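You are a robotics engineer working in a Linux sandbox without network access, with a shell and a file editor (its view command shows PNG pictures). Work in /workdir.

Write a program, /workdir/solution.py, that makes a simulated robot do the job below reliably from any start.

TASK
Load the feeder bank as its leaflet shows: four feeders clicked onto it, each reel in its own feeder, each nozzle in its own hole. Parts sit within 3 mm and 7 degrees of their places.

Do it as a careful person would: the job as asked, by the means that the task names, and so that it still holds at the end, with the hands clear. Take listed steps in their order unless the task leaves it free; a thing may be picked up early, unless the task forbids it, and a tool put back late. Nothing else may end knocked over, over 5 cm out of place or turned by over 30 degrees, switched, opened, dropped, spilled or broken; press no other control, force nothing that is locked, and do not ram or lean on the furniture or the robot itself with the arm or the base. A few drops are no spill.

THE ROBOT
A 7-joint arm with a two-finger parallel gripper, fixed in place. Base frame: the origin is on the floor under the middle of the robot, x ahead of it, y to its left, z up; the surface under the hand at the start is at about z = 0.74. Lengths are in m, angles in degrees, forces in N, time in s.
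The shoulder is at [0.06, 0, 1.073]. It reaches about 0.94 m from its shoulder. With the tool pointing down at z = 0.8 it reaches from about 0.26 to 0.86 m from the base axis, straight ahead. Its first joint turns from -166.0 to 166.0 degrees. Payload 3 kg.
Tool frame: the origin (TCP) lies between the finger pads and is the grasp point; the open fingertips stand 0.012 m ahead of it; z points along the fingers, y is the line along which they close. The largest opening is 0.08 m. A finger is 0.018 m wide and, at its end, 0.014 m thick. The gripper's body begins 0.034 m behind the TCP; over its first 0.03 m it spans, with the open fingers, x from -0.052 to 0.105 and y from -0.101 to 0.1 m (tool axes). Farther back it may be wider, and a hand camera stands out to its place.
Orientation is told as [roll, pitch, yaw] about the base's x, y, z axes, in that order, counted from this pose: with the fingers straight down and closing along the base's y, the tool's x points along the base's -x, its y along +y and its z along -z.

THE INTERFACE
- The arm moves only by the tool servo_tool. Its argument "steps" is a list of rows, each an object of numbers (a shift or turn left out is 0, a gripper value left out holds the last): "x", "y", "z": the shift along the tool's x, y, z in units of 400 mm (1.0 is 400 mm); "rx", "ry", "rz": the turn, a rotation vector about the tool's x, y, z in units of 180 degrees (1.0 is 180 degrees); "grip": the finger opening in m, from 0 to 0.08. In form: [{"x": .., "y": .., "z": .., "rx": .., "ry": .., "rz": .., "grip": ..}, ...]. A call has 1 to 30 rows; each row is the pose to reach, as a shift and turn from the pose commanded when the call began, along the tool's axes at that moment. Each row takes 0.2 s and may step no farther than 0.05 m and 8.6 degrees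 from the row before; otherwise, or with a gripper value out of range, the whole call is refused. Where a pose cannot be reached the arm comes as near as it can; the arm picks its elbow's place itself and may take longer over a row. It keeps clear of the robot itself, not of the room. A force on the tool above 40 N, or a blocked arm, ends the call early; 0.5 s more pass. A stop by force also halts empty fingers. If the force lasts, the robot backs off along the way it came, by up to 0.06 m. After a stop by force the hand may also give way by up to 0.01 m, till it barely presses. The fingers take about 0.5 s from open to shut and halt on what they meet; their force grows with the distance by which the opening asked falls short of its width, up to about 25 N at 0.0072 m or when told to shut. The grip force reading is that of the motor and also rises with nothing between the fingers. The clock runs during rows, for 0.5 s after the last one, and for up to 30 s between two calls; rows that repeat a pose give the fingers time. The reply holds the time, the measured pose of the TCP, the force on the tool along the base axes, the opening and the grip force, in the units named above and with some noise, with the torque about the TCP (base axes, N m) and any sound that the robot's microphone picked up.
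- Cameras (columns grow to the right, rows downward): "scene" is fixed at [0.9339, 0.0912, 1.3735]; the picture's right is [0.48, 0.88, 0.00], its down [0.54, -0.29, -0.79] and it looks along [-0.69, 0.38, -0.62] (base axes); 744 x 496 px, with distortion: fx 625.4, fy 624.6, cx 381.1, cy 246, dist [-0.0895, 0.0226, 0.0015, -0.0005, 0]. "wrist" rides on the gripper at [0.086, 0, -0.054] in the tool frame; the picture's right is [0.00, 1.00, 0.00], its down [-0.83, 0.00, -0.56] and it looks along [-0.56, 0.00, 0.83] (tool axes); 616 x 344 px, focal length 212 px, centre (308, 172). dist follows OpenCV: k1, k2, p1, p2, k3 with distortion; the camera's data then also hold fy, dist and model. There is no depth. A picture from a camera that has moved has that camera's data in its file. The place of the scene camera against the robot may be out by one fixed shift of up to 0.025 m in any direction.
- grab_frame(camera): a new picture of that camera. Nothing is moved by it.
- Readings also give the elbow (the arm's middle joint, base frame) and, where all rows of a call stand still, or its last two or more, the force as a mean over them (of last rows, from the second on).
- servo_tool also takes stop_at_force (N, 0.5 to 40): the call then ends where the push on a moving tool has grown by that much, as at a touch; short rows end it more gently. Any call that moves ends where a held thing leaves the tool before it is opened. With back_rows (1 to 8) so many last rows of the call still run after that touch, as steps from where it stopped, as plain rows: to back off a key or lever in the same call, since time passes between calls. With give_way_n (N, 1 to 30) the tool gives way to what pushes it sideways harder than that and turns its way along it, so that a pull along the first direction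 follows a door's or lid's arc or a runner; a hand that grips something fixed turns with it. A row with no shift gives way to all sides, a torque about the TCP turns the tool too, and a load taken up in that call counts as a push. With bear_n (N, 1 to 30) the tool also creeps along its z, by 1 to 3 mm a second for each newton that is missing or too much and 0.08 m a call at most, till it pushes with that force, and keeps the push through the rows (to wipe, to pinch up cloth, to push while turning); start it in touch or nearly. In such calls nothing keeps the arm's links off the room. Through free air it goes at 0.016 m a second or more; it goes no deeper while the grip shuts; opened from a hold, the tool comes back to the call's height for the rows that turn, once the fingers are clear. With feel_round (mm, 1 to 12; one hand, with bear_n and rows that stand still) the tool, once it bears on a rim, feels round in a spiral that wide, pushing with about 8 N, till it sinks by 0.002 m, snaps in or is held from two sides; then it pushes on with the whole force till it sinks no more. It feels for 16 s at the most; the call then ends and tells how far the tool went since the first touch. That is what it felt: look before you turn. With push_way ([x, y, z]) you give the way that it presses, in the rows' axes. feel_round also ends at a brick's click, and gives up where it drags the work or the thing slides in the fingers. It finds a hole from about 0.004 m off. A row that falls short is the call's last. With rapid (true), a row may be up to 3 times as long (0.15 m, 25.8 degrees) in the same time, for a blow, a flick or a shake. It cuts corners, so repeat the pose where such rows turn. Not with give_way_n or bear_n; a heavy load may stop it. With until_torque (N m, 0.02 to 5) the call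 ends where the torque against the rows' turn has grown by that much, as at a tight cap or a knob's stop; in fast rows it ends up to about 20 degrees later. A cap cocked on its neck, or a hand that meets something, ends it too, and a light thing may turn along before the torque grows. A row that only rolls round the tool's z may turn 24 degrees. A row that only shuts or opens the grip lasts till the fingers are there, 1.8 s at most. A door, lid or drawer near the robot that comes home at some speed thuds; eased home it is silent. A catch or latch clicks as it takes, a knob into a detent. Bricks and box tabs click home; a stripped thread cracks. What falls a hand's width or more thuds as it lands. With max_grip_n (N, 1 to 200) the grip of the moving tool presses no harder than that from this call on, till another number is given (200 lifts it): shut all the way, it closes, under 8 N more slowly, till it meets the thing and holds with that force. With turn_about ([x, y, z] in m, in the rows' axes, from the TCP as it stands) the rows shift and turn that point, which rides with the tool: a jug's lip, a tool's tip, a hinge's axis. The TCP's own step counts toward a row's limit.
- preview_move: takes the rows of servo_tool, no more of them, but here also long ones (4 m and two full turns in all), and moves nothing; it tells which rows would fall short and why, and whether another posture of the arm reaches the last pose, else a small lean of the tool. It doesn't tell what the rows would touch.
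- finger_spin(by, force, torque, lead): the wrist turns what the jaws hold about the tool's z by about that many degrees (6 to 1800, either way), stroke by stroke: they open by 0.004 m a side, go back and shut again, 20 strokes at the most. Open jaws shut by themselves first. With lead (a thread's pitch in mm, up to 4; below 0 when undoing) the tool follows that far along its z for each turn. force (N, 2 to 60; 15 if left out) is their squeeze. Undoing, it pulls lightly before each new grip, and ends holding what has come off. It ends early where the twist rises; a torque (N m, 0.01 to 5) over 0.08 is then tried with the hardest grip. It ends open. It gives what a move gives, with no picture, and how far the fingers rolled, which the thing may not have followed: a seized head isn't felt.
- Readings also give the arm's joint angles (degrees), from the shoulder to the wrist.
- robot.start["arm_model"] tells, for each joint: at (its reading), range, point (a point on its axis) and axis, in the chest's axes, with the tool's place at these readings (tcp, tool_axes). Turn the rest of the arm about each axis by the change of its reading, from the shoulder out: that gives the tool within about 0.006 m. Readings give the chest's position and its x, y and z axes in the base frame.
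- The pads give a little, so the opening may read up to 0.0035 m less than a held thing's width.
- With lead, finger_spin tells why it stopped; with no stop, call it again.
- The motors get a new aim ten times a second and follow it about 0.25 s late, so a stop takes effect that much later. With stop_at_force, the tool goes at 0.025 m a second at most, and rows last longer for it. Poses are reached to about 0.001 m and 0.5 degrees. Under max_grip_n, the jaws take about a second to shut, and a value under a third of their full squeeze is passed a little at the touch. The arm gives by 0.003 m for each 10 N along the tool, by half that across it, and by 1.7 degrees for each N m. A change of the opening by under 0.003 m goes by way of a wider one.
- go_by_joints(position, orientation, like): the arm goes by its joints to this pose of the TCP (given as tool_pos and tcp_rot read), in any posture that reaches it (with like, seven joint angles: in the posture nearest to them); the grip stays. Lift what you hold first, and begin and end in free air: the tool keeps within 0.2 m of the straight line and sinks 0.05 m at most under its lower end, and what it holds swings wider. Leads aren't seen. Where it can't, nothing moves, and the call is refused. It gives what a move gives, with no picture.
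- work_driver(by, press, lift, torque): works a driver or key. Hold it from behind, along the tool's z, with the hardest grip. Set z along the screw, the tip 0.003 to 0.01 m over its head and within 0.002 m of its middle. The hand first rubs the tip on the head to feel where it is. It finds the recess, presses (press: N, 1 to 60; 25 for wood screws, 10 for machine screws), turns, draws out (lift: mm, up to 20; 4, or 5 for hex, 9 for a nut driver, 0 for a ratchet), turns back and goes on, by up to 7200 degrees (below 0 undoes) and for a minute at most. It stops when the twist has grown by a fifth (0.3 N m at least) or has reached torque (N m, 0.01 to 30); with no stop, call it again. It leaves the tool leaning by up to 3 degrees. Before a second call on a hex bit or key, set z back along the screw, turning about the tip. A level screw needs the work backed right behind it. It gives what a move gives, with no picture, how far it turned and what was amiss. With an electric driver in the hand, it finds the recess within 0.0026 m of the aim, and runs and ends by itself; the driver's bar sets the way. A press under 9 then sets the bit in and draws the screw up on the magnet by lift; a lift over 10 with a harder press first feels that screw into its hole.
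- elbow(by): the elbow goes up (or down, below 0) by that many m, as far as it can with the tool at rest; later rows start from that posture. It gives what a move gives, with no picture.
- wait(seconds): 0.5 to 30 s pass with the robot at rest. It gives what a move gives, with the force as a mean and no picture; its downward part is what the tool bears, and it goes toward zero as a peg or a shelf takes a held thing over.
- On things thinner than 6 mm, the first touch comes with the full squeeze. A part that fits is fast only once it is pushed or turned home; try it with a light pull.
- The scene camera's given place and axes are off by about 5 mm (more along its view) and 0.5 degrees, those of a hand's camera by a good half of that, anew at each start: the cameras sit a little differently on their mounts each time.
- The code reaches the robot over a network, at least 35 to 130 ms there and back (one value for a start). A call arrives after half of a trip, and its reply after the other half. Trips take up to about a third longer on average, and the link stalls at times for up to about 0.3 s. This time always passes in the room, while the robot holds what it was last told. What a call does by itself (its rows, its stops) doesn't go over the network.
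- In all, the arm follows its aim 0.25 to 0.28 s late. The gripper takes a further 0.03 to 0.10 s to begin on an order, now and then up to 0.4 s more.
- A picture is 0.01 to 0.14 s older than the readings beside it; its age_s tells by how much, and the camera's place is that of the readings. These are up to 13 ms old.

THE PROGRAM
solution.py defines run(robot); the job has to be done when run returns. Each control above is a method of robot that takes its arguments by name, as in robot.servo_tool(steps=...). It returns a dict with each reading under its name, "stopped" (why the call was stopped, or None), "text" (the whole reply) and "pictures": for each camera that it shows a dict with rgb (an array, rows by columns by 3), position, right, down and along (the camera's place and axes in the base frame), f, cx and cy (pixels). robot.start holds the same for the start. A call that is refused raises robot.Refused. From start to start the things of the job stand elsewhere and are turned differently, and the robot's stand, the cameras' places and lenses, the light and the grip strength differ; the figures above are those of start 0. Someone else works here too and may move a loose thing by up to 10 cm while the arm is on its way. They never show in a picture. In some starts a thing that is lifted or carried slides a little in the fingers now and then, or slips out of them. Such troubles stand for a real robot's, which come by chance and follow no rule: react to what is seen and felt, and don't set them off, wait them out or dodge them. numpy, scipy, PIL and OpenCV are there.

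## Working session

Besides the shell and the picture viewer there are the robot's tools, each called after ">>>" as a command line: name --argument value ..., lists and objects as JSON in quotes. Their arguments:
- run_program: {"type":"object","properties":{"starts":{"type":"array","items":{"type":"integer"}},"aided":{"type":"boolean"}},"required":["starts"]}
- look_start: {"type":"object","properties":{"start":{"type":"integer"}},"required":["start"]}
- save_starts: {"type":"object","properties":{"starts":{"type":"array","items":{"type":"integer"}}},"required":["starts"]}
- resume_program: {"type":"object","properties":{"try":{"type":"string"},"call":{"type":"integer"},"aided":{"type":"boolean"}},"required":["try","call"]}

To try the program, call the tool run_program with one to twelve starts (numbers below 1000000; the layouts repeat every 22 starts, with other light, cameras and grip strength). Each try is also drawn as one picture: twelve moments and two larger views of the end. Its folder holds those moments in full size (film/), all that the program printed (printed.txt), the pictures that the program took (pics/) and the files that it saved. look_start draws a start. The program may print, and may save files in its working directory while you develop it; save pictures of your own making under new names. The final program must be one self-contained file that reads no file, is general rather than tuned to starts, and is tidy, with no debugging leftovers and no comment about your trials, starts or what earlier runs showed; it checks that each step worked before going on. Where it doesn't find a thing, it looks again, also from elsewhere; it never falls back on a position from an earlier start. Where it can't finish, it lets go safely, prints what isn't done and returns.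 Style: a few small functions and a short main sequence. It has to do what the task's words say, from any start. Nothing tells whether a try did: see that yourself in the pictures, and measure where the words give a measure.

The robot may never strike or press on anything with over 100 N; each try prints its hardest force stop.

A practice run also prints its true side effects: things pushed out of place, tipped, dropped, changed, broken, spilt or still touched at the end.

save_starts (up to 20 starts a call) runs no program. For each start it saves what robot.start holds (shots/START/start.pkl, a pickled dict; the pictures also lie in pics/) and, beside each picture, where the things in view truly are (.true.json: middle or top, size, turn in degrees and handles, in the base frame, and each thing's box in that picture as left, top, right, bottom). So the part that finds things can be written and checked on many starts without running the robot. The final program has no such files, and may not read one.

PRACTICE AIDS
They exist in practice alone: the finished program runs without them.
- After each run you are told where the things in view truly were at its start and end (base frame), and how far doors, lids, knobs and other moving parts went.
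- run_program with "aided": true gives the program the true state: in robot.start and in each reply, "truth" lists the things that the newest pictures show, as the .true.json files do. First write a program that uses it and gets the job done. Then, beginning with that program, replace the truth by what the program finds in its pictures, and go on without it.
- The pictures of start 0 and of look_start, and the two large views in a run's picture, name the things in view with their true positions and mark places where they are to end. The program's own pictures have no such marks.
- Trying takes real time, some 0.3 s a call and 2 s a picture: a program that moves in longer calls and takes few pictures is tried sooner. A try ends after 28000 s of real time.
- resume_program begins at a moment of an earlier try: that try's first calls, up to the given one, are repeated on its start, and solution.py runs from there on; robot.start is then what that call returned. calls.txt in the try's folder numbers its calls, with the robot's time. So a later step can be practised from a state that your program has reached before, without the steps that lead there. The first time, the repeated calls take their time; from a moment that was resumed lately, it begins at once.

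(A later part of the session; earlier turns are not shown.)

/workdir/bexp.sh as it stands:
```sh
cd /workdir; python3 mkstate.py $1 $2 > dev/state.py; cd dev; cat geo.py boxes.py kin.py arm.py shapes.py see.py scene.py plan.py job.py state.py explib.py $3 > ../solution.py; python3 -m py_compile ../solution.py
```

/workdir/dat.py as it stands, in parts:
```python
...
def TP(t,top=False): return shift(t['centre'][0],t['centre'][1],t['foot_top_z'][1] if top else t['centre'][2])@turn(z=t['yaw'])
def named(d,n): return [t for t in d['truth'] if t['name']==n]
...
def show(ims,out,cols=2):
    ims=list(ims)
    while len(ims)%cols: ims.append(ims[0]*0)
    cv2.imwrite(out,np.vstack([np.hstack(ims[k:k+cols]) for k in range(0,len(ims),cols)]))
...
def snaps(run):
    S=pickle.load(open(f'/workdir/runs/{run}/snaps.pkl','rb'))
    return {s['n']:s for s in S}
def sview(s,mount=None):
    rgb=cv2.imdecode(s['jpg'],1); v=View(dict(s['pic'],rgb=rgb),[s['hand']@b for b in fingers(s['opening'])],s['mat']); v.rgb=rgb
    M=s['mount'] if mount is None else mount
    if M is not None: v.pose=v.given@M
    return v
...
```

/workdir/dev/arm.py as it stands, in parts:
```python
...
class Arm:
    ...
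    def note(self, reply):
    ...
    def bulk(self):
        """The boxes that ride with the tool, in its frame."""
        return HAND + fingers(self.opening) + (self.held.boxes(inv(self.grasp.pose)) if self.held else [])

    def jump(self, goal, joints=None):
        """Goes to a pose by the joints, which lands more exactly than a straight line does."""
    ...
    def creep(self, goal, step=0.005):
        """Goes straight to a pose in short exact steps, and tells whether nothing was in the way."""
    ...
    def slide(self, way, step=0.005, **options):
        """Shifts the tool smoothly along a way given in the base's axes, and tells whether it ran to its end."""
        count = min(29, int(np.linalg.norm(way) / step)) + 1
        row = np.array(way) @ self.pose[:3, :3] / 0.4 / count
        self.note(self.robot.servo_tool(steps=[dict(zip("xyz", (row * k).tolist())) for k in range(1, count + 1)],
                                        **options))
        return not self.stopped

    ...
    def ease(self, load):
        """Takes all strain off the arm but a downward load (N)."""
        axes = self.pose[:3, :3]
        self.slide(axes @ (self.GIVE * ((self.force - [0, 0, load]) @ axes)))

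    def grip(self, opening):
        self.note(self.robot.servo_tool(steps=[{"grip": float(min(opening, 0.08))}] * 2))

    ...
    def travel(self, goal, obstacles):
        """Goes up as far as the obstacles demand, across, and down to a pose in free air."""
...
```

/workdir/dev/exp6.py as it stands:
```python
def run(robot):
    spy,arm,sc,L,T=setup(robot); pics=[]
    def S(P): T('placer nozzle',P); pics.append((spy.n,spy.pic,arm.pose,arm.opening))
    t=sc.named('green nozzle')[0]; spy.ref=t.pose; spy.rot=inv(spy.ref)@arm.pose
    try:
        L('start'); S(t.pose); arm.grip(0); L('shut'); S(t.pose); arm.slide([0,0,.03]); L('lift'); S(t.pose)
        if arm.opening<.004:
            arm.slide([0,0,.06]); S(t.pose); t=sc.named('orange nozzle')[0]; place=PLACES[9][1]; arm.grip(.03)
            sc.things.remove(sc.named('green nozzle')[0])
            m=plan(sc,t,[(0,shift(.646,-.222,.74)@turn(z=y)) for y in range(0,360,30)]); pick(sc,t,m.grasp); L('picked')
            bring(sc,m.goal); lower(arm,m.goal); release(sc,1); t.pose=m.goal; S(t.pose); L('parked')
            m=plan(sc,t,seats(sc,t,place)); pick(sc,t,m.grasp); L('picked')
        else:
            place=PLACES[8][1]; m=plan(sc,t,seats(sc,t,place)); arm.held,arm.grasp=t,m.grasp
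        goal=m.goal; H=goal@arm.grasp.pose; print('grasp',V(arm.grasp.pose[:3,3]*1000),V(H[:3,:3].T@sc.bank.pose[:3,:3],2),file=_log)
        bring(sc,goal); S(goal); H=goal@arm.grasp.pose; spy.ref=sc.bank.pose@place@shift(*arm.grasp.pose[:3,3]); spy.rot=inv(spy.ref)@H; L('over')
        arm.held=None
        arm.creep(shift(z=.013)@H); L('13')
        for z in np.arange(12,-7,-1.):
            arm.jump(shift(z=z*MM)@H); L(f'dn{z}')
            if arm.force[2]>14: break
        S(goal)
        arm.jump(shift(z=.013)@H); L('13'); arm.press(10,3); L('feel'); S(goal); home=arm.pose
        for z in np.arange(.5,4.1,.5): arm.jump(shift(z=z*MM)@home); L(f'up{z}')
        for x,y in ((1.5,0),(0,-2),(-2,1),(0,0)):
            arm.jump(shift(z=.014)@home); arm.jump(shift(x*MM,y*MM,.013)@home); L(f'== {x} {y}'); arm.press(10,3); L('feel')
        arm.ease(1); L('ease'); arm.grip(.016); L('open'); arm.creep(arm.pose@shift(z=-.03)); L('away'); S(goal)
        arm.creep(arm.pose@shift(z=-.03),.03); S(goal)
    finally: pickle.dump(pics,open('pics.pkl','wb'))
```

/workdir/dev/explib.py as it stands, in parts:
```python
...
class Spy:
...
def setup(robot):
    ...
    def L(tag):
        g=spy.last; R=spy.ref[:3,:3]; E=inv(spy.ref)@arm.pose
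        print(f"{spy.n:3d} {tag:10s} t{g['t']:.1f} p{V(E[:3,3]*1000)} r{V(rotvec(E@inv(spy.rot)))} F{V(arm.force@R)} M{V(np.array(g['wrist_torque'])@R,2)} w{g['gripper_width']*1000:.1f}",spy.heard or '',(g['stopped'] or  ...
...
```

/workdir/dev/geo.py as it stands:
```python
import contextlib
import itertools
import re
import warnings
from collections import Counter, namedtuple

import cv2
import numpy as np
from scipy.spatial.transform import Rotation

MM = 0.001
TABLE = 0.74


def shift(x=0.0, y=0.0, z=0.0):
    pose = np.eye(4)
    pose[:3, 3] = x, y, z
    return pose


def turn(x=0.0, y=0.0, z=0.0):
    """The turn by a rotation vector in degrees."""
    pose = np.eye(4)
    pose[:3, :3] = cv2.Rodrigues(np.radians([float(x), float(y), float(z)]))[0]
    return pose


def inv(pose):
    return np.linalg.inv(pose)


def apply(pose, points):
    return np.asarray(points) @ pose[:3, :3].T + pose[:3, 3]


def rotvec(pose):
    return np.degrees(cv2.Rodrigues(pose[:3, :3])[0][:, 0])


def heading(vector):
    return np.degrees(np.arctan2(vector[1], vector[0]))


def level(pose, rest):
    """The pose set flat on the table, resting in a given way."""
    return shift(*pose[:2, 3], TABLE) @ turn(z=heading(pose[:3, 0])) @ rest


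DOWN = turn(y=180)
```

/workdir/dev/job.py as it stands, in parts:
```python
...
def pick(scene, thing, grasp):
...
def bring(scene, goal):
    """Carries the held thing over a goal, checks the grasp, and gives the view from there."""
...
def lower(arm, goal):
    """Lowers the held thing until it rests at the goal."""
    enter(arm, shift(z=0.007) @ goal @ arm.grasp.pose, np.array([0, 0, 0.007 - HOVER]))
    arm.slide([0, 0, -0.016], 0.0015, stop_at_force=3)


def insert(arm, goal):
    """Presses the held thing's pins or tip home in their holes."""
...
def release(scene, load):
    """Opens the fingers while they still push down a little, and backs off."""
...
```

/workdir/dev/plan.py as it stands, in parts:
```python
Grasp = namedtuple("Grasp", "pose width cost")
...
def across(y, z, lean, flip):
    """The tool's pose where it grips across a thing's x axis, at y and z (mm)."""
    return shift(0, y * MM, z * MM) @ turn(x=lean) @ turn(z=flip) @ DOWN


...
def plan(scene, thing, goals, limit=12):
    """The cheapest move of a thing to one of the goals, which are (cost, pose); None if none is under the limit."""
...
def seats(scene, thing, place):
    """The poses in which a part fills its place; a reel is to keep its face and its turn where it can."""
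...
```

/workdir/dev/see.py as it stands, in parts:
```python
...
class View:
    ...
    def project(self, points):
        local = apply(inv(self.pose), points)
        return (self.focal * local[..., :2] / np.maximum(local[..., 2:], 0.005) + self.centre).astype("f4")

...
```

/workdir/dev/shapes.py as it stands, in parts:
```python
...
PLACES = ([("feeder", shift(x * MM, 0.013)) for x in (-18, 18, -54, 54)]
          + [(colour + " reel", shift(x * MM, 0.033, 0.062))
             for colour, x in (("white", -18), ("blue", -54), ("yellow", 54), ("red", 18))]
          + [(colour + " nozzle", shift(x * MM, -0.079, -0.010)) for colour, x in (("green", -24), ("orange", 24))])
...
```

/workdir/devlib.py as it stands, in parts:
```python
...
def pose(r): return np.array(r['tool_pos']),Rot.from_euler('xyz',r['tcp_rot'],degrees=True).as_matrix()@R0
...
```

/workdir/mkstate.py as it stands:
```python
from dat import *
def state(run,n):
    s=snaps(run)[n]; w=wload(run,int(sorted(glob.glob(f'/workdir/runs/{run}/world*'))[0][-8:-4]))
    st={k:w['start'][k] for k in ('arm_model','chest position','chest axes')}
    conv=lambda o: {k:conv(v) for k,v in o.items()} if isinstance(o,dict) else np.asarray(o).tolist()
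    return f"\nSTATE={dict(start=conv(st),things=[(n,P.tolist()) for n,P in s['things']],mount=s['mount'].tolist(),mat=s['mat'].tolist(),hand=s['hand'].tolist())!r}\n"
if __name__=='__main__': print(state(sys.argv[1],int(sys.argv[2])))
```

View /workdir/v/a.png

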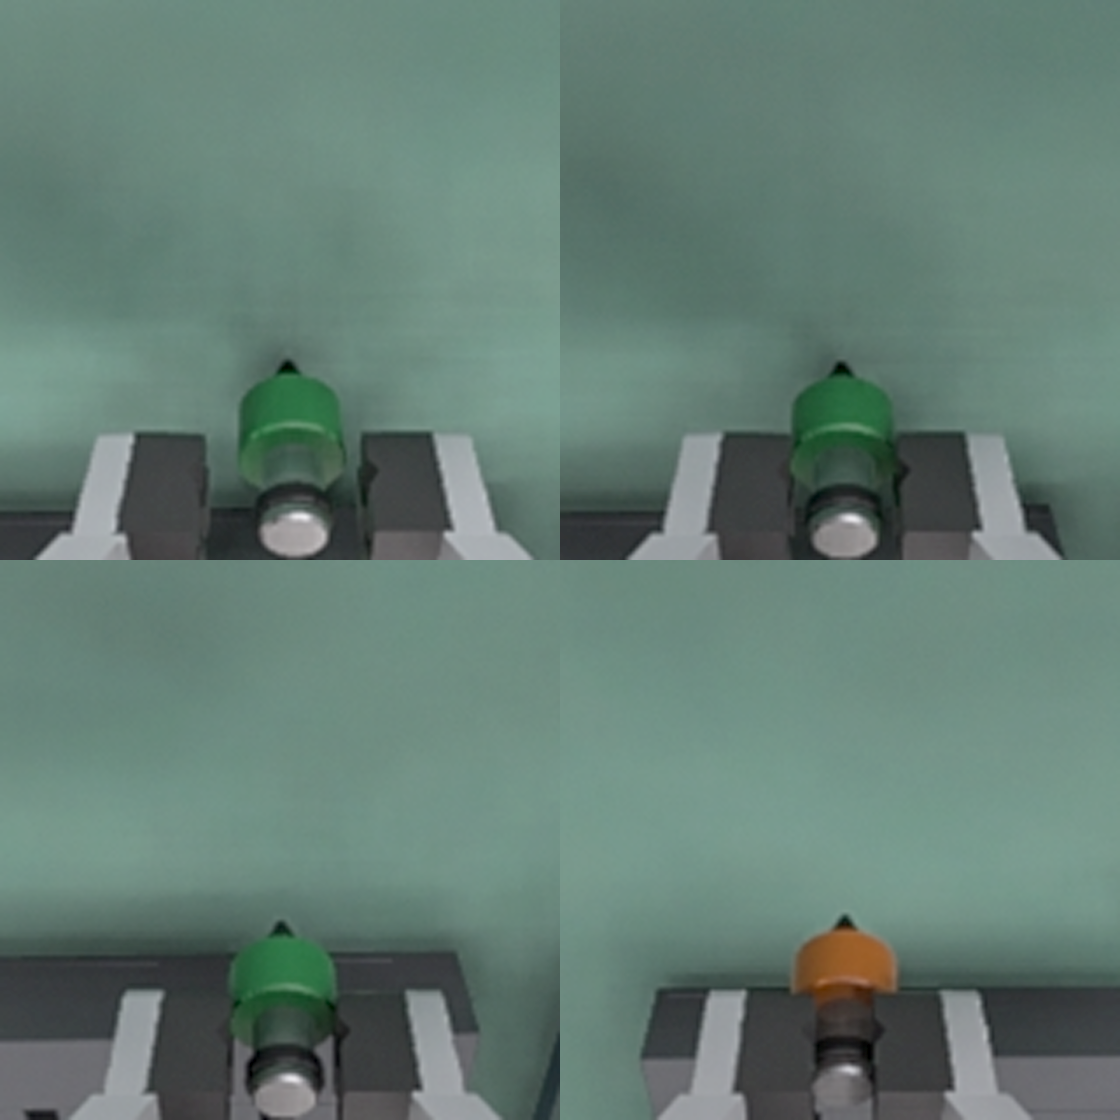

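```bash
cd /workdir; python3 - <<'EOF'
s=open('dev/exp6.py').read()
s=s.replace("L('start'); S(t.pose); arm.grip(0)","L('start'); arm.jump(shift(z=.003)@arm.pose); arm.grip(0)")
s=s.replace("arm.held,arm.grasp=t,m.grasp","arm.held,arm.grasp=t,m.grasp._replace(pose=shift(z=.003)@m.grasp.pose)")
s=s.replace("        arm.creep(arm.pose@shift(z=-.03),.03); S(goal)\n","""        arm.creep(arm.pose@shift(z=-.03),.03); S(goal)
        t.pose=goal; t=sc.named('orange nozzle')[0]; place=PLACES[9][1]; up=lambda g: g._replace(pose=shift(z=.003)@g.pose)
        m=plan(sc,t,[(0,shift(.646,-.222,.74)@turn(z=y)) for y in range(0,360,30)]); pick(sc,t,up(m.grasp)); L('picked')
        bring(sc,m.goal); lower(arm,m.goal); release(sc,1); t.pose=m.goal; S(t.pose); L('parked')
        m=plan(sc,t,seats(sc,t,place)); pick(sc,t,up(m.grasp)); L('picked'); goal=m.goal
        bring(sc,goal); H=goal@arm.grasp.pose; spy.ref=sc.bank.pose@place@shift(*arm.grasp.pose[:3,3]); spy.rot=inv(spy.ref)@H; L('over')
        insert(arm,goal); L('in'); release(sc,1); L('out'); S(goal); arm.slide([0,0,.05]); S(goal)
""")
open('dev/exp6.py','w').write(s)
EOF
sh bexp.sh 014_start3 682 exp6.py; tail -22 runs/012_start0/log.txt | cut -c1-200
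```

```text
open t161.7 z0.8625 F[0.1, -0.2, -0.4] w0.0205 err [  0.2   0.7 -10.5] [ 0.1  0.1 -0.1] stop= []
   truth [0.382, 0.54, 0.824] 0.0 5 [0.77, 0.878]
ndown t170.1 z0.7754 F[-0.4, -0.2, 0.7] w0.0303 err [ 0.3 -0.4 -3.4] [-0.2  0.1 -0.1] stop=stopped in row 9: the force on the tool changed by []
shut t171.3 z0.7754 F[0.1, 0.3, 0.2] w0.008 err [ 0.3 -0.3 -3.4] [-0.2  0.1 -0.1] stop= []
lift t173.3 z0.8754 F[0.0, -1.2, 1.8] w0.0 stop=stopped in row 7: the held thing left the tool; th []
over t178.0 z0.7969 F[-0.5, 0.2, 0.4] w0.0 err [ 0.2  0.2 -2.9] [-0.1  0.1  0.1] stop= []
feel t183.6 z0.7745 F[-0.3, -1.0, 0.1] w0.0 err [-1.6  1.  19.5] [0.  0.  0.1] stop=stopped in row 10: the force on the tool passed it ['stops so far: 1, the hardest at 40 N']
   truth [0.326, 0.628, 0.756] 79.0 0 [0.74, 0.772]
pull t185.1 z0.7772 F[0.1, 0.0, -0.4] w0.0 err [-1.2  1.  16.8] [-0.   0.1  0.1] stop= ['stops so far: 1, the hardest at 40 N']
bear t186.7 z0.7742 F[-2.6, -3.5, 9.8] w0.0004 err [-1.1  0.9 19.8] [0.  0.  0.1] stop= ['stops so far: 1, the hardest at 40 N']
open t188.4 z0.7743 F[0.2, 0.5, -1.0] w0.0198 err [-1.   1.  19.7] [-0.   0.1  0.1] stop= ['stops so far: 1, the hardest at 40 N']
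   truth [0.326, 0.628, 0.756] 79.0 0 [0.74, 0.772]
ndown t197.3 z0.8229 F[-0.6, 0.0, 2.1] w0.03 err [ -0.9   1.2 -50.9] [-0.6  0.9  0.1] stop=stopped in row 3: the force on the tool changed by ['stops so far: 2, the hardest at 40 N']
shut t198.6 z0.8231 F[-0.2, -0.3, 1.3] w0.0 err [ -0.9   1.2 -51.1] [-0.4  0.5  0.1] stop= ['stops so far: 2, the hardest at 40 N']
lift t200.3 z0.923 F[0.7, 0.7, -0.2] w0.0 stop= ['stops so far: 2, the hardest at 40 N']
over t204.9 z0.7976 F[0.1, -0.1, -0.1] w0.0 err [ 0.6 -0.6 -3.6] [-0.1  0.1 -0.1] stop= ['stops so far: 2, the hardest at 40 N']
feel t211.0 z0.7744 F[-0.1, 0.8, 1.4] w0.0 err [-0.7  1.4 19.6] [ 0.1  0.1 -0.2] stop=stopped in row 10: the force on the tool passed it ['stops so far: 3, the hardest at 40 N']
   truth [0.326, 0.628, 0.756] 79.0 0 [0.74, 0.772]
pull t212.5 z0.778 F[0.6, 0.3, -1.1] w0.0001 err [-0.7  1.2 16. ] [ 0.1  0.1 -0.2] stop= ['stops so far: 3, the hardest at 40 N']
bear t214.1 z0.7744 F[-0.6, -3.1, 9.9] w0.0002 err [-0.5  1.  19.6] [-0.   0.  -0.1] stop= ['stops so far: 3, the hardest at 40 N']
open t216.1 z0.7744 F[0.3, -0.1, 0.5] w0.0201 err [-0.1  1.  19.6] [ 0.1  0.1 -0.2] stop= ['stops so far: 3, the hardest at 40 N']
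   truth [0.326, 0.628, 0.756] 79.0 0 [0.74, 0.772]
```

>>> resume_program --try "014_start3" --call 690 --aided true

```text
start 3: the program ran to its end; ended at 1090 s after 159 calls; force stops 0; side effects: none; picture: runs/017_start3/film.png
truly, at the start (base frame, m): feeder bank middle [0.627, 0.027, 0.751], turned -44.0 degrees; mini reel middle [0.787, -0.083, 0.793], turned -45.0 degrees; mini reel middle [0.739, -0.035, 0.793], turned -45.0 degrees; mini reel middle [0.811, -0.107, 0.793], turned -45.0 degrees; mini reel middle [0.763, -0.059, 0.793], turned -45.0 degrees; placer nozzle middle [0.64, -0.166, 0.756], turned 99.0 degrees; placer nozzle middle [0.794, 0.023, 0.756], turned 112.0 degrees; tape feeder middle [0.406, 0.173, 0.772], turned -50.0 degrees; tape feeder middle [0.428, 0.147, 0.772], turned -50.0 degrees; tape feeder middle [0.45, 0.121, 0.772], turned -50.0 degrees; tape feeder middle [0.472, 0.095, 0.772], turned -50.0 degrees; feeder stand middle [0.439, 0.134, 0.746], turned -50.0 degrees; reel stand middle [0.753, -0.093, 0.751], turned -45.0 degrees
truly, at the end (base frame, m): feeder bank middle [0.626, 0.028, 0.751], turned -44.0 degrees; mini reel middle [0.61, 0.089, 0.824], turned -44.0 degrees; mini reel middle [0.636, 0.064, 0.824], turned -44.0 degrees; mini reel middle [0.664, 0.041, 0.824], turned -44.0 degrees; mini reel middle [0.688, 0.014, 0.824], turned -44.0 degrees; placer nozzle middle [0.554, -0.012, 0.768], turned 102.0 degrees; placer nozzle middle [0.588, -0.046, 0.768], turned 169.0 degrees; tape feeder middle [0.648, 0.024, 0.781], turned -44.0 degrees; tape feeder middle [0.674, -0.001, 0.781], turned -44.0 degrees; tape feeder middle [0.596, 0.075, 0.781], turned -44.0 degrees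; tape feeder middle [0.622, 0.049, 0.781], turned -44.0 degrees; reel stand middle [0.753, -0.093, 0.751], turned -45.0 degrees; feeder stand middle [0.439, 0.134, 0.746], turned -50.0 degrees; feeder bank leaflet middle [0.788, 0.201, 0.873], turned -45.0 degrees
```

```bash
cd /workdir; cut -c1-150 runs/017_start3/log.txt | sed 's/stopped in row//'; cat runs/017_start3/printed.txt | tail -3
```

```text
  0 start      t902.6 p[0.5 0.7 31.5] r[0.0 0.0 0.0] F[0.2 0.7 0.3] M[-0.01 -0.00 0.01] w21.9  
  2 shut       t904.6 p[1.6 0.8 34.9] r[-0.0 -0.0 0.1] F[-0.7 -0.7 -0.4] M[0.02 0.02 0.02] w8.4  
      truth [0.641, -0.168, 0.757] 98.0 1 [0.741, 0.773]
  4 lift       t906.7 p[0.6 0.7 64.9] r[-0.0 -0.0 0.1] F[0.3 0.5 0.0] M[-0.02 0.02 0.01] w8.4  
      truth [0.642, -0.167, 0.787] 98.0 1 [0.771, 0.803]
grasp [0.0 0.0 34.5] [-0.00 -1.00 -0.00 -1.00 0.00 0.00 0.00 0.00 -1.00]
      truth [0.555, -0.013, 0.818] 99.0 1 [0.802, 0.835]
 11 over       t914.0 p[1.1 0.1 50.3] r[0.2 0.1 -0.1] F[-0.3 0.7 -0.3] M[-0.02 -0.02 0.03] w8.4  
 19 13         t920.7 p[0.5 -0.2 13.0] r[0.2 0.1 -0.1] F[0.2 0.9 0.6] M[0.01 0.04 0.01] w8.4  
 20 dn12.0     t921.5 p[0.7 -0.3 12.2] r[0.2 0.1 -0.1] F[0.4 0.9 -0.3] M[-0.00 -0.00 -0.01] w8.4  
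 21 dn11.0     t922.3 p[0.9 -0.2 11.0] r[0.2 0.1 -0.1] F[0.3 -0.9 -0.6] M[0.00 0.00 0.00] w8.4  
 22 dn10.0     t923.1 p[0.7 -0.0 10.0] r[0.2 0.1 -0.1] F[0.3 0.1 0.4] M[0.01 -0.06 -0.03] w8.4  
 23 dn9.0      t923.9 p[0.9 -0.2 8.8] r[0.2 0.1 -0.1] F[0.8 0.3 0.2] M[0.00 0.00 0.00] w8.4  
 24 dn8.0      t924.7 p[0.7 -0.2 8.0] r[0.2 0.1 -0.1] F[-0.3 0.1 0.0] M[-0.04 -0.01 0.00] w8.4  
 25 dn7.0      t925.5 p[0.8 -0.2 6.7] r[0.2 0.1 -0.1] F[0.9 1.1 -0.0] M[-0.02 -0.01 0.03] w8.4  
 26 dn6.0      t926.3 p[0.7 -0.3 6.0] r[0.2 0.1 -0.1] F[-0.1 -0.1 0.0] M[0.01 0.01 0.01] w8.4  
 27 dn5.0      t927.1 p[0.3 -0.1 4.9] r[0.2 0.1 -0.1] F[-1.7 -0.7 1.8] M[-0.01 0.06 -0.01] w8.4  
 28 dn4.0      t927.9 p[0.4 -0.3 3.9] r[0.2 0.1 -0.1] F[-0.6 0.1 -0.1] M[-0.02 0.02 0.03] w8.4  
 29 dn3.0      t928.7 p[0.2 -0.2 2.8] r[0.2 0.1 -0.1] F[0.3 -0.7 0.6] M[0.00 0.03 -0.02] w8.4  
 30 dn2.0      t929.5 p[0.4 -0.1 1.7] r[0.2 0.1 -0.1] F[0.3 0.3 -0.0] M[-0.01 -0.01 -0.03] w8.4  
 31 dn1.0      t930.3 p[0.4 -0.1 0.5] r[0.2 0.1 -0.1] F[-0.8 0.3 0.8] M[0.00 0.03 -0.01] w8.4  
 32 dn0.0      t931.2 p[0.2 -0.2 -0.3] r[0.2 0.1 -0.1] F[-0.1 0.1 -0.7] M[0.01 -0.00 0.01] w8.4  
 33 dn-1.0     t932.0 p[0.2 -0.2 -0.6] r[0.2 0.1 -0.1] F[-0.9 -1.0 2.1] M[-0.03 0.00 0.01] w8.4  
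 34 dn-2.0     t932.8 p[0.3 -0.1 -0.6] r[0.1 0.1 -0.1] F[-1.4 -1.2 4.7] M[-0.05 0.05 -0.01] w8.4  
 35 dn-3.0     t933.6 p[0.4 -0.1 -0.6] r[0.2 0.1 -0.1] F[-2.1 -1.9 7.4] M[-0.03 0.00 0.01] w8.4  
 36 dn-4.0     t934.4 p[0.4 0.0 -0.7] r[0.2 0.1 -0.1] F[-1.4 -2.6 9.7] M[-0.05 0.08 -0.00] w8.4  
 37 dn-5.0     t935.2 p[0.4 0.0 -0.7] r[0.2 0.1 -0.1] F[-3.1 -2.0 10.5] M[-0.04 0.07 -0.01] w8.4  
 38 dn-6.0     t936.0 p[0.4 0.2 -0.7] r[0.2 -0.0 -0.1] F[-4.5 -3.7 12.2] M[-0.03 0.04 0.01] w8.4  
      truth [0.554, -0.013, 0.768] 99.0 0 [0.752, 0.784]
 40 13         t937.0 p[0.1 -0.6 13.0] r[0.2 0.1 -0.1] F[-0.6 -0.3 0.3] M[0.01 -0.05 0.05] w8.4  
 41 feel       t945.7 p[-1.3 -1.4 -0.8] r[0.7 -0.8 -0.3] F[2.3 1.1 0.5] M[0.01 -0.04 -0.04] w8.5   10: it sank and bears again, or is he
      truth [0.553, -0.013, 0.768] 103.0 4 [0.752, 0.785]
 43 up0.5      t946.6 p[-1.3 -1.5 -0.8] r[0.7 -0.8 -0.3] F[1.1 0.1 -0.0] M[0.02 -0.06 -0.02] w8.5  
 44 up1.0      t947.4 p[-1.3 -1.5 0.2] r[0.7 -0.8 -0.3] F[0.8 0.1 -0.3] M[-0.01 -0.01 0.01] w8.5  
 45 up1.5      t948.2 p[-1.3 -1.5 0.3] r[0.7 -0.8 -0.3] F[-0.3 0.6 -0.5] M[0.02 0.01 -0.05] w8.5  
 46 up2.0      t949.0 p[-1.3 -1.5 1.4] r[0.7 -0.8 -0.3] F[-0.4 0.0 -0.5] M[0.04 -0.01 0.02] w8.5  
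 47 up2.5      t949.9 p[-1.3 -1.5 1.3] r[0.7 -0.8 -0.3] F[0.1 0.5 0.4] M[0.01 -0.01 0.01] w8.5  
 48 up3.0      t950.7 p[-1.3 -1.4 2.1] r[0.7 -0.8 -0.3] F[0.8 -1.1 -0.2] M[-0.01 0.01 0.01] w8.5  
 49 up3.5      t951.5 p[-1.3 -1.4 2.0] r[0.7 -0.8 -0.3] F[-0.0 -0.4 -0.2] M[-0.01 0.02 -0.01] w8.5  
 50 up4.0      t952.3 p[-1.1 -1.4 3.1] r[0.7 -0.8 -0.3] F[-0.4 -0.8 0.3] M[-0.00 -0.01 -0.02] w8.5  
 52 == 1.5 0   t954.0 p[0.2 -0.9 12.0] r[0.7 -0.7 -0.3] F[-0.2 0.4 -0.4] M[-0.03 0.01 0.00] w8.4  
 53 feel       t961.8 p[-0.3 -1.5 -1.1] r[1.4 -0.9 0.2] F[-0.3 -1.1 1.1] M[-0.03 -0.03 -0.05] w8.4   10: it sank and bears again, or is 
 55 == 0 -2    t963.5 p[-0.1 -2.8 12.3] r[0.9 -0.7 -0.3] F[0.6 0.1 -0.2] M[-0.01 -0.01 -0.01] w8.4  
 56 feel       t971.5 p[-0.9 -1.5 -1.4] r[1.3 -1.5 -0.4] F[1.4 1.3 1.1] M[0.00 0.00 0.00] w8.4   10: it sank and bears again, or is held
 58 == -2 1    t973.2 p[-2.7 -1.6 12.4] r[0.6 -0.8 -0.4] F[0.1 -0.0 -0.4] M[0.02 0.02 0.01] w8.4  
 59 feel       t980.0 p[0.4 0.3 -1.7] r[0.5 -0.3 0.3] F[0.1 0.5 -0.4] M[0.01 -0.01 -0.04] w8.4   10: it sank and bears again, or is held
 61 == 0 0     t981.7 p[-0.5 -1.2 12.7] r[0.6 -1.0 -0.2] F[0.1 -0.0 -0.4] M[0.02 0.02 -0.04] w8.4  
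 62 feel       t988.3 p[0.2 0.6 -1.5] r[0.0 -0.6 -0.5] F[-0.1 0.3 -0.0] M[0.01 0.02 -0.02] w8.4   10: it sank and bears again, or is hel
 63 ease       t989.1 p[0.1 0.7 -1.6] r[0.0 -0.6 -0.5] F[0.6 -0.4 0.6] M[-0.05 0.01 -0.01] w8.4  
 64 open       t990.3 p[0.2 0.6 -1.6] r[0.0 -0.6 -0.5] F[-0.0 -0.8 0.1] M[0.01 0.02 0.04] w16.0  
 70 away       t995.3 p[0.3 0.6 28.6] r[0.1 -0.6 -0.5] F[0.5 -0.1 -0.0] M[0.03 0.03 -0.03] w16.0  
      truth [0.554, -0.012, 0.768] 102.0 0 [0.752, 0.784]
      truth [0.554, -0.012, 0.768] 102.0 0 [0.752, 0.784]
 91 picked     t1014.7 p[148.5 192.5 17.4] r[1.1 -0.3 -15.7] F[0.5 0.5 1.0] M[-0.01 0.03 -0.00] w8.1  
      truth [0.648, -0.223, 0.756] -158.0 0 [0.74, 0.772]
119 parked     t1040.7 p[212.6 -85.7 47.6] r[-0.1 0.0 74.4] F[0.1 0.2 0.3] M[0.02 0.01 -0.02] w22.3  
133 picked     t1056.8 p[214.7 -85.2 18.1] r[-0.1 0.1 44.4] F[-0.1 0.1 0.4] M[-0.01 -0.01 0.01] w8.0  
139 over       t1063.0 p[0.7 -0.2 50.3] r[0.2 0.2 0.2] F[-0.3 -0.3 -0.1] M[0.02 -0.02 0.01] w8.0  
148 in         t1080.0 p[-1.3 -2.1 -0.3] r[0.6 -0.9 0.0] F[1.5 -0.1 -0.7] M[-0.01 -0.04 0.01] w8.4   10: it sank and bears again, or is 
156 out        t1087.3 p[-2.1 -3.6 58.6] r[0.7 -0.9 0.0] F[0.1 -0.0 0.5] M[-0.01 -0.01 0.01] w22.2  
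      truth [0.588, -0.046, 0.768] 169.0 0 [0.752, 0.784]
      truth [0.588, -0.046, 0.768] 169.0 0 [0.752, 0.784]
```

```bash
cd /workdir; cat > t13.py <<'EOF'
from dat import *
S=snaps('014_start3')
for n,s in S.items():
    if n<540: continue
    b=[t for t in s['truth'] if t['name']=='feeder bank']
    if not b: continue
    B=TP(b[0],1); out=[]
    for t in s['truth']:
        if t['name']=='mini reel':
            p=apply(inv(B),t['centre'])*1000
            if abs(p[0])<70: out.append((round(p[0],1),round(p[1],1),round(p[2]),t['tilt']))
    print(n,' | '.join(f'{a:5.1f} {b:4.1f} {c} t{d}' for a,b,c,d in sorted(out)))
EOF
python3 t13.py | head -50; ls runs/012_start0/pics | head -40; grep -n "rin\|raway\|set \|truth \[0.[34]" runs/012_start0/log.txt | tail -22 | cut -c1-170
```

```text
555 -17.1 33.5 62 t2
558 -17.1 33.5 62 t2
576 -52.5 32.7 111 t1 | -17.1 33.5 62 t2
597 -53.2 33.5 62 t1 | -17.1 33.5 62 t2
600 -53.2 33.5 62 t1 | -17.1 33.5 62 t2
615 -53.2 33.5 62 t1 | -17.1 33.5 62 t2 |  55.1 35.1 112 t1
636 -53.2 33.5 62 t1 | -17.1 33.5 62 t2 |  54.3 33.0 62 t3
639 -53.2 33.5 62 t1 | -17.1 33.5 62 t2 |  54.3 33.0 62 t3
657 -53.2 33.5 62 t1 | -17.1 33.5 62 t2 |  19.0 33.6 111 t1 |  54.3 33.0 62 t3
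678 -53.2 33.5 62 t1 | -17.1 33.5 62 t2 |  18.3 32.9 62 t1 |  54.3 33.0 62 t3
682 -53.2 33.5 62 t1 | -17.1 33.5 62 t2 |  18.3 32.9 62 t1 |  54.3 33.0 62 t3
702 -53.2 33.5 62 t1 | -17.1 33.5 62 t2 |  18.3 32.9 62 t1 |  54.3 33.0 62 t3
704 -53.2 33.5 62 t1 | -17.1 33.5 62 t2 |  18.3 32.9 62 t1 |  54.3 33.0 62 t3
706 -53.2 33.5 62 t1 | -17.1 33.5 62 t2 |  18.3 32.9 62 t1 |  54.3 33.0 62 t3
712 -53.2 33.5 62 t1 | -17.1 33.5 62 t2 |  18.3 32.9 62 t1 |  54.3 33.0 62 t3
714 -53.2 33.5 62 t1 | -17.1 33.5 62 t2 |  18.3 32.9 62 t1 |  54.3 33.0 62 t3
716 -53.2 33.5 62 t1 | -17.1 33.5 62 t2 |  18.3 32.9 62 t1 |  54.3 33.0 62 t3
723 -53.2 33.5 62 t1 | -17.1 33.5 62 t2 |  18.3 32.9 62 t1 |  54.3 33.0 62 t3
738 -53.2 33.5 62 t1 | -17.1 33.5 62 t2 |  18.3 32.9 62 t1 |  54.3 33.0 62 t3
759 -53.2 33.5 62 t1 | -17.1 33.5 62 t2 |  18.3 32.9 62 t1 |  54.3 33.0 62 t3
769 -53.2 33.5 62 t1 | -17.1 33.5 62 t2 |  18.3 32.9 62 t1 |  54.3 33.0 62 t3
771 -53.2 33.5 62 t1 | -17.1 33.5 62 t2 |  18.3 32.9 62 t1 |  54.3 33.0 62 t3
773 -53.2 33.5 62 t1 | -17.1 33.5 62 t2 |  18.3 32.9 62 t1 |  54.3 33.0 62 t3
779 -53.2 33.5 62 t1 | -17.1 33.5 62 t2 |  18.3 32.9 62 t1 |  54.3 33.0 62 t3
781 -53.2 33.5 62 t1 | -17.1 33.5 62 t2 |  18.3 32.9 62 t1 |  54.3 33.0 62 t3
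783 -53.2 33.5 62 t1 | -17.1 33.5 62 t2 |  18.3 32.9 62 t1 |  54.3 33.0 62 t3
790 -53.2 33.5 62 t1 | -17.1 33.5 62 t2 |  18.3 32.9 62 t1 |  54.3 33.0 62 t3
792 -53.2 33.5 62 t1 | -17.1 33.5 62 t2 |  18.3 32.9 62 t1 |  54.3 33.0 62 t3
794 -53.2 33.5 62 t1 | -17.1 33.5 62 t2 |  18.3 32.9 62 t1 |  54.3 33.0 62 t3
800 -53.2 33.5 62 t1 | -17.1 33.5 62 t2 |  18.3 32.9 62 t1 |  54.3 33.0 62 t3
802 -53.2 33.5 62 t1 | -17.1 33.5 62 t2 |  18.3 32.9 62 t1 |  54.3 33.0 62 t3
804 -53.2 33.5 62 t1 | -17.1 33.5 62 t2 |  18.3 32.9 62 t1 |  54.3 33.0 62 t3
811 -53.2 33.5 62 t1 | -17.1 33.5 62 t2 |  18.3 32.9 62 t1 |  54.3 33.0 62 t3
813 -53.2 33.5 62 t1 | -17.1 33.5 62 t2 |  18.3 32.9 62 t1 |  54.3 33.0 62 t3
815 -53.2 33.5 62 t1 | -17.1 33.5 62 t2 |  18.3 32.9 62 t1 |  54.3 33.0 62 t3
821 -53.2 33.5 62 t1 | -17.1 33.5 62 t2 |  18.3 32.9 62 t1 |  54.3 33.0 62 t3
823 -53.2 33.5 62 t1 | -17.1 33.5 62 t2 |  18.3 32.9 62 t1 |  54.3 33.0 62 t3
825 -53.2 33.5 62 t1 | -17.1 33.5 62 t2 |  18.3 32.9 62 t1 |  54.3 33.0 62 t3
832 -53.2 33.5 62 t1 | -17.1 33.5 62 t2 |  18.3 32.9 62 t1 |  54.3 33.0 62 t3
834 -53.2 33.5 62 t1 | -17.1 33.5 62 t2 |  18.3 32.9 62 t1 |  54.3 33.0 62 t3
836 -53.2 33.5 62 t1 | -17.1 33.5 62 t2 |  18.3 32.9 62 t1 |  54.3 33.0 62 t3
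842 -53.2 33.5 62 t1 | -17.1 33.5 62 t2 |  18.3 32.9 62 t1 |  54.3 33.0 62 t3
844 -53.2 33.5 62 t1 | -17.1 33.5 62 t2 |  18.3 32.9 62 t1 |  54.3 33.0 62 t3
846 -53.2 33.5 62 t1 | -17.1 33.5 62 t2 |  18.3 32.9 62 t1 |  54.3 33.0 62 t3
853 -53.2 33.5 62 t1 | -17.1 33.5 62 t2 |  18.3 32.9 62 t1 |  54.3 33.0 62 t3
855 -53.2 33.5 62 t1 | -17.1 33.5 62 t2 |  18.3 32.9 62 t1 |  54.3 33.0 62 t3
857 -53.2 33.5 62 t1 | -17.1 33.5 62 t2 |  18.3 32.9 62 t1 |  54.3 33.0 62 t3
863 -53.2 33.5 62 t1 | -17.1 33.5 62 t2 |  18.3 32.9 62 t1 |  54.3 33.0 62 t3
865 -53.2 33.5 62 t1 | -17.1 33.5 62 t2 |  18.3 32.9 62 t1 |  54.3 33.0 62 t3
867 -53.2 33.5 62 t1 | -17.1 33.5 62 t2 |  18.3 32.9 62 t1 |  54.3 33.0 62 t3
000_scene.json
000_scene.png
000_wrist.json
000_wrist.png
014_wrist.json
014_wrist.png
020_wrist.json
020_wrist.png
035_wrist.json
035_wrist.png
041_wrist.json
041_wrist.png
055_wrist.json
055_wrist.png
061_wrist.json
061_wrist.png
076_wrist.json
076_wrist.png
082_wrist.json
082_wrist.png
086_wrist.json
086_wrist.png
094_wrist.json
094_wrist.png
097_wrist.json
097_wrist.png
100_wrist.json
100_wrist.png
105_wrist.json
105_wrist.png
112_wrist.json
112_wrist.png
115_wrist.json
115_wrist.png
118_wrist.json
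118_wrist.png
123_wrist.json
123_wrist.png
130_wrist.json
130_wrist.png
11:   truth [0.419, 0.52, 0.782] 0.0 1 [0.754, 0.81]
22:   truth [0.383, 0.52, 0.782] 0.0 1 [0.754, 0.81]
33:   truth [0.347, 0.52, 0.781] 0.0 0 [0.754, 0.808]
44:   truth [0.311, 0.52, 0.781] 0.0 0 [0.754, 0.808]
49:set t98.7 z0.8632 F[0.1, -0.3, -0.1] w0.0109 err [ -0.3  -0.3 -11.2] [-0.1  0.1 -0.1] stop=stopped in row 23: the force on the tool changed b ['heard: snap']
50:   truth [0.347, 0.542, 0.824] 0.0 1 [0.773, 0.875]
52:   truth [0.347, 0.54, 0.824] 0.0 4 [0.771, 0.877]
57:set t119.7 z0.8623 F[0.3, -1.0, 0.7] w0.0109 err [  0.6   0.5 -10.3] [0.1 0.  0.3] stop=stopped in row 24: the force on the tool changed b []
58:   truth [0.311, 0.542, 0.824] 0.0 1 [0.773, 0.875]
60:   truth [0.311, 0.54, 0.824] 0.0 4 [0.771, 0.877]
65:set t139.2 z0.8645 F[-0.2, 0.0, 0.8] w0.0111 err [  0.2   0.4 -12.5] [0.  0.  0.1] stop=stopped in row 23: the force on the tool changed b []
66:   truth [0.419, 0.544, 0.825] 0.0 1 [0.774, 0.876]
68:   truth [0.418, 0.539, 0.825] 0.0 6 [0.77, 0.88]
73:set t160.4 z0.8626 F[1.0, 0.1, -0.2] w0.011 err [  0.1   0.8 -10.6] [ 0.1  0.1 -0.1] stop=stopped in row 24: the force on the tool changed b ['heard: snap']
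74:   truth [0.382, 0.544, 0.824] 0.0 1 [0.774, 0.875]
76:   truth [0.382, 0.54, 0.824] 0.0 5 [0.77, 0.878]
82:   truth [0.326, 0.628, 0.756] 79.0 0 [0.74, 0.772]
86:   truth [0.326, 0.628, 0.756] 79.0 0 [0.74, 0.772]
92:   truth [0.326, 0.628, 0.756] 79.0 0 [0.74, 0.772]
96:   truth [0.326, 0.628, 0.756] 79.0 0 [0.74, 0.772]
```

```bash
cd /workdir; cat > dev/exp7.py <<'EOF'
def run(robot):
    spy,arm,sc,L,T=setup(robot); pics=[]; spy.rot=np.eye(4)
    def R(tag):
        spy.grab_frame(camera='scene'if 0 else 'wrist'); pics.append((spy.n,spy.pic,arm.pose,arm.opening))
        B=shift(.626,.028,.762)@turn(z=-44); out=[]
        for t in spy.truth:
            if t['name']=='mini reel':
                p=apply(inv(B),t['centre'])*1000; out.append((round(p[0],1),round(p[1],1),round(p[2]),t['tilt']))
        print(tag,' | '.join(f'{a:5.1f} {b:4.1f} {c} t{d}' for a,b,c,d in sorted(out)),spy.heard,file=_log,flush=True); spy.heard=[]
    try:
        arm.slide([0,0,.06]); t=sc.named('red reel')[0]; goal=sc.bank.pose@PLACES[7][1]; g=Grasp(across(0,41,0,90),.011,0)
        arm.travel(goal@g.pose@shift(z=-.06),sc.bulk())
        for k in range(6): R(f'wait{k}'); arm.note(spy.wait(seconds=.5+.13*k))
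        for dy,f in ((0,3),(3,3),(-3,3),(6,3),(-6,3),(1.5,3),(0,3)):
            arm.grip(.022); arm.creep(goal@g.pose,.02); arm.grip(0); arm.slide([0,0,.02]); 
            G=goal@shift(y=dy*MM); arm.jump(shift(z=.012)@G@g.pose); R(f'== {dy} held'); spy.ref=goal@shift(z=.041); spy.rot=inv(spy.ref)@goal@g.pose
            arm.slide([0,0,-.02],.0015,stop_at_force=f); L('set'); arm.ease(1); arm.grip(.022); R('open'); arm.creep(goal@g.pose@shift(z=-.05),.02); R('away'); arm.note(spy.wait(seconds=2)); R('later')
    finally: pickle.dump(pics,open('pics.pkl','wb'))
EOF
sh bexp.sh 014_start3 682 exp7.py
```

```text
(no output)
```

>>> resume_program --try "014_start3" --call 690 --aided true

```text
start 3: the program ran to its end; ended at 1038 s after 141 calls; force stops 0; side effects: none; picture: runs/018_start3/film.png
truly, at the start (base frame, m): feeder bank middle [0.627, 0.027, 0.751], turned -44.0 degrees; mini reel middle [0.787, -0.083, 0.793], turned -45.0 degrees; mini reel middle [0.739, -0.035, 0.793], turned -45.0 degrees; mini reel middle [0.811, -0.107, 0.793], turned -45.0 degrees; mini reel middle [0.763, -0.059, 0.793], turned -45.0 degrees; placer nozzle middle [0.64, -0.166, 0.756], turned 99.0 degrees; placer nozzle middle [0.794, 0.023, 0.756], turned 112.0 degrees; tape feeder middle [0.406, 0.173, 0.772], turned -50.0 degrees; tape feeder middle [0.428, 0.147, 0.772], turned -50.0 degrees; tape feeder middle [0.45, 0.121, 0.772], turned -50.0 degrees; tape feeder middle [0.472, 0.095, 0.772], turned -50.0 degrees; feeder stand middle [0.439, 0.134, 0.746], turned -50.0 degrees; reel stand middle [0.753, -0.093, 0.751], turned -45.0 degrees
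truly, at the end (base frame, m): feeder bank middle [0.626, 0.028, 0.751], turned -44.0 degrees; mini reel middle [0.61, 0.089, 0.824], turned -44.0 degrees; mini reel middle [0.636, 0.064, 0.824], turned -44.0 degrees; mini reel middle [0.664, 0.041, 0.824], turned -44.0 degrees; mini reel middle [0.688, 0.014, 0.824], turned -44.0 degrees; placer nozzle middle [0.64, -0.166, 0.756], turned 99.0 degrees; placer nozzle middle [0.794, 0.023, 0.756], turned 112.0 degrees; tape feeder middle [0.648, 0.024, 0.781], turned -44.0 degrees; tape feeder middle [0.674, -0.001, 0.781], turned -44.0 degrees; tape feeder middle [0.596, 0.075, 0.781], turned -44.0 degrees; tape feeder middle [0.622, 0.049, 0.781], turned -44.0 degrees; feeder bank leaflet middle [0.788, 0.201, 0.873], turned -45.0 degrees; reel stand middle [0.753, -0.093, 0.751], turned -45.0 degrees; feeder stand middle [0.439, 0.134, 0.746], turned -50.0 degrees
```

```bash
cd /workdir; cut -c1-150 runs/018_start3/log.txt | sed 's/stopped in row//'; cat runs/018_start3/printed.txt | tail -3
```

```text
wait0 -53.9 32.8 62 t1 | -17.8 32.8 62 t2 |  19.0 36.4 62 t3 |  54.3 33.0 62 t2 []
wait1 -53.9 32.8 62 t1 | -17.8 32.8 62 t2 |  19.0 36.4 62 t3 |  54.3 33.0 62 t2 []
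wait2 -53.9 32.8 62 t1 | -17.8 32.8 62 t2 |  19.0 36.4 62 t3 |  54.3 33.0 62 t2 []
wait3 -53.9 32.8 62 t1 | -17.8 32.8 62 t2 |  19.0 36.4 62 t3 |  54.3 33.0 62 t2 []
wait4 -53.9 32.8 62 t1 | -17.8 32.8 62 t2 |  19.0 36.4 62 t3 |  54.3 33.0 62 t2 []
wait5 -53.9 32.8 62 t1 | -17.8 32.8 62 t2 |  19.0 36.4 62 t3 |  54.3 33.0 62 t2 []
== 0 held -53.9 32.8 62 t1 | -17.8 32.8 62 t2 |  19.0 36.4 74 t3 |  54.3 33.0 62 t2 []
 24 set        t927.2 p[0.6 -0.1 0.0] r[-0.0 0.1 -0.1] F[-0.0 -1.6 0.5] M[-0.01 0.03 0.02] w11.1   11: the force on the tool changed by 
open -53.9 32.8 62 t1 | -17.8 32.8 62 t2 |  19.0 36.4 62 t4 |  54.3 33.0 62 t2 []
away -53.9 32.8 62 t1 | -17.8 32.8 62 t2 |  19.0 36.4 62 t4 |  54.3 33.0 62 t2 []
later -53.9 32.8 62 t1 | -17.8 32.8 62 t2 |  19.0 36.4 62 t4 |  54.3 33.0 62 t2 []
== 3 held -53.9 32.8 62 t1 | -17.8 32.8 62 t2 |  19.1 39.3 74 t4 |  54.3 33.0 62 t2 []
 42 set        t944.4 p[0.5 2.6 3.1] r[-0.1 0.1 -0.1] F[-0.4 -0.6 0.1] M[-0.01 0.02 -0.00] w11.2   9: the force on the tool changed by a
open -53.9 32.8 62 t1 | -17.8 32.8 62 t2 |  19.0 35.0 62 t6 |  54.3 33.0 62 t2 []
away -53.9 32.8 62 t1 | -17.8 32.8 62 t2 |  19.0 35.0 62 t6 |  54.3 33.0 62 t2 []
later -53.9 32.8 62 t1 | -17.8 32.8 62 t2 |  19.0 35.0 62 t6 |  54.3 33.0 62 t2 []
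== -3 held -53.9 32.8 62 t1 | -17.8 32.8 62 t2 |  18.9 32.2 74 t6 |  54.3 33.0 62 t2 []
 60 set        t961.9 p[0.3 -2.7 0.3] r[-0.0 0.1 -0.1] F[0.7 1.1 -0.1] M[0.07 -0.02 -0.02] w11.0   11: the force on the tool changed by 
open -53.9 32.8 62 t1 | -17.8 32.8 62 t2 |  18.3 32.9 62 t5 |  54.3 33.0 62 t2 []
away -53.9 32.8 62 t1 | -17.8 32.8 62 t2 |  18.3 32.9 62 t5 |  54.3 33.0 62 t2 []
later -53.9 32.8 62 t1 | -17.8 32.8 62 t2 |  18.3 32.9 62 t5 |  54.3 33.0 62 t2 []
== 6 held -53.9 32.8 62 t1 | -17.8 32.8 62 t2 |  18.4 38.6 74 t5 |  54.3 33.0 62 t2 []
 78 set        t979.1 p[0.5 6.1 3.2] r[-0.1 0.1 -0.1] F[-0.7 -0.6 0.5] M[0.01 0.02 0.02] w10.9   8: the force on the tool changed by as 
open -53.9 32.8 62 t1 | -17.8 32.8 62 t2 |  18.3 34.3 62 t9 |  54.3 33.0 62 t2 []
away -53.9 32.8 62 t1 | -17.8 32.8 62 t2 |  18.3 34.3 62 t9 |  54.3 33.0 62 t2 []
later -53.9 32.8 62 t1 | -17.8 32.8 62 t2 |  18.3 34.3 62 t9 |  54.3 33.0 62 t2 []
== -6 held -53.9 32.8 62 t1 | -17.8 32.8 62 t2 |  18.9 29.4 74 t9 |  54.3 33.0 62 t2 []
 96 set        t995.9 p[0.5 -5.3 4.2] r[-0.0 0.1 -0.1] F[-0.1 0.3 0.4] M[0.05 -0.02 -0.04] w11.1   8: the force on the tool changed by a
open -53.9 32.8 62 t1 | -17.8 32.8 62 t2 |  19.0 35.0 62 t6 |  54.3 33.0 62 t2 []
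away -53.9 32.8 62 t1 | -17.8 32.8 62 t2 |  19.0 35.0 62 t6 |  54.3 33.0 62 t2 []
later -53.9 32.8 62 t1 | -17.8 32.8 62 t2 |  19.0 35.0 62 t6 |  54.3 33.0 62 t2 []
== 1.5 held -53.9 32.8 62 t1 | -17.8 32.8 62 t2 |  19.0 36.4 74 t6 |  54.3 33.0 62 t2 []
114 set        t1013.2 p[0.7 1.4 1.0] r[-0.0 0.2 -0.1] F[-0.4 -0.2 -0.2] M[-0.02 0.05 0.02] w11.0   10: the force on the tool changed by
open -53.9 32.8 62 t1 | -17.8 32.8 62 t2 |  19.0 36.4 62 t5 |  54.3 33.0 62 t2 []
away -53.9 32.8 62 t1 | -17.8 32.8 62 t2 |  19.0 36.4 62 t5 |  54.3 33.0 62 t2 []
later -53.9 32.8 62 t1 | -17.8 32.8 62 t2 |  19.0 36.4 62 t5 |  54.3 33.0 62 t2 []
== 0 held -53.9 32.8 62 t1 | -17.8 32.8 62 t2 |  19.0 36.4 74 t5 |  54.3 33.0 62 t2 []
132 set        t1031.1 p[0.9 -0.1 -0.2] r[-0.0 0.2 -0.1] F[0.3 -0.1 0.8] M[-0.01 0.01 -0.02] w11.0   11: the force on the tool changed b
open -53.9 32.8 62 t1 | -17.8 32.8 62 t2 |  18.3 35.7 62 t5 |  54.3 33.0 62 t2 []
away -53.9 32.8 62 t1 | -17.8 32.8 62 t2 |  18.3 35.7 62 t5 |  54.3 33.0 62 t2 []
later -53.9 32.8 62 t1 | -17.8 32.8 62 t2 |  18.3 35.7 62 t5 |  54.3 33.0 62 t2 []
```

```bash
cd /workdir; cat > t14.py <<'EOF'
from dat import *
ims=[]
for run,ns in (('014_start3',(79,716)),('014_start21',(41,208))):
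    S=snaps(run)
    for n in ns:
        s=S[min(S,key=lambda k:abs(k-n))]; v=sview(s); w=s['opening']*1000; k=6
        p=v.project(apply(s['hand'],np.array([[9,w/2+7,5]])*MM))[0]; x0,y0=int(p[0])-45,int(p[1])-30
        im=cv2.resize((255*(v.rgb[y0:y0+90,x0:x0+90,::-1]/255.)**.7).astype('u1'),None,fx=k,fy=k,interpolation=cv2.INTER_CUBIC)
        for y in (0,7,10,14):
            for z in (13,6,0,-8):
                p=v.project(apply(s['hand'],np.array([[9,w/2+y,z]])*MM))[0]
                cv2.circle(im,tuple(((p+.5-[x0,y0])*k).astype(int).tolist()),2,(0,0,255),-1)
        ims.append(im)
show(ims,'v/a.png',2)
for n,s in snaps('014_start3').items():
    if n in (716,723): print([t for t in s['truth'] if 'nozzle' in t['name']],[P for nm,P in s['things'] if 'green' in nm])
EOF
python3 t14.py
```

```text
[{'name': 'placer nozzle', 'centre': [0.612, -0.132, 0.749], 'size': [0.016, 0.016, 0.032], 'yaw': 14.0, 'tilt': 106, 'foot_top_z': [0.734, 0.764]}, {'name': 'placer nozzle', 'centre': [0.794, 0.023, 0.756], 'size': [0.016, 0.016, 0.032], 'yaw': 112.0, 'tilt': 0, 'foot_top_z': [0.74, 0.772]}] []
[{'name': 'placer nozzle', 'centre': [0.612, -0.132, 0.749], 'size': [0.016, 0.016, 0.032], 'yaw': 14.0, 'tilt': 106, 'foot_top_z': [0.734, 0.764]}, {'name': 'placer nozzle', 'centre': [0.794, 0.023, 0.756], 'size': [0.016, 0.016, 0.032], 'yaw': 112.0, 'tilt': 0, 'foot_top_z': [0.74, 0.772]}] [array([[-0.76, -0.02, -0.65,  0.62],
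       [-0.65,  0.02,  0.76, -0.14],
       [-0.  ,  1.  , -0.03,  0.75],
       [ 0.  ,  0.  ,  0.  ,  1.  ]])]
```

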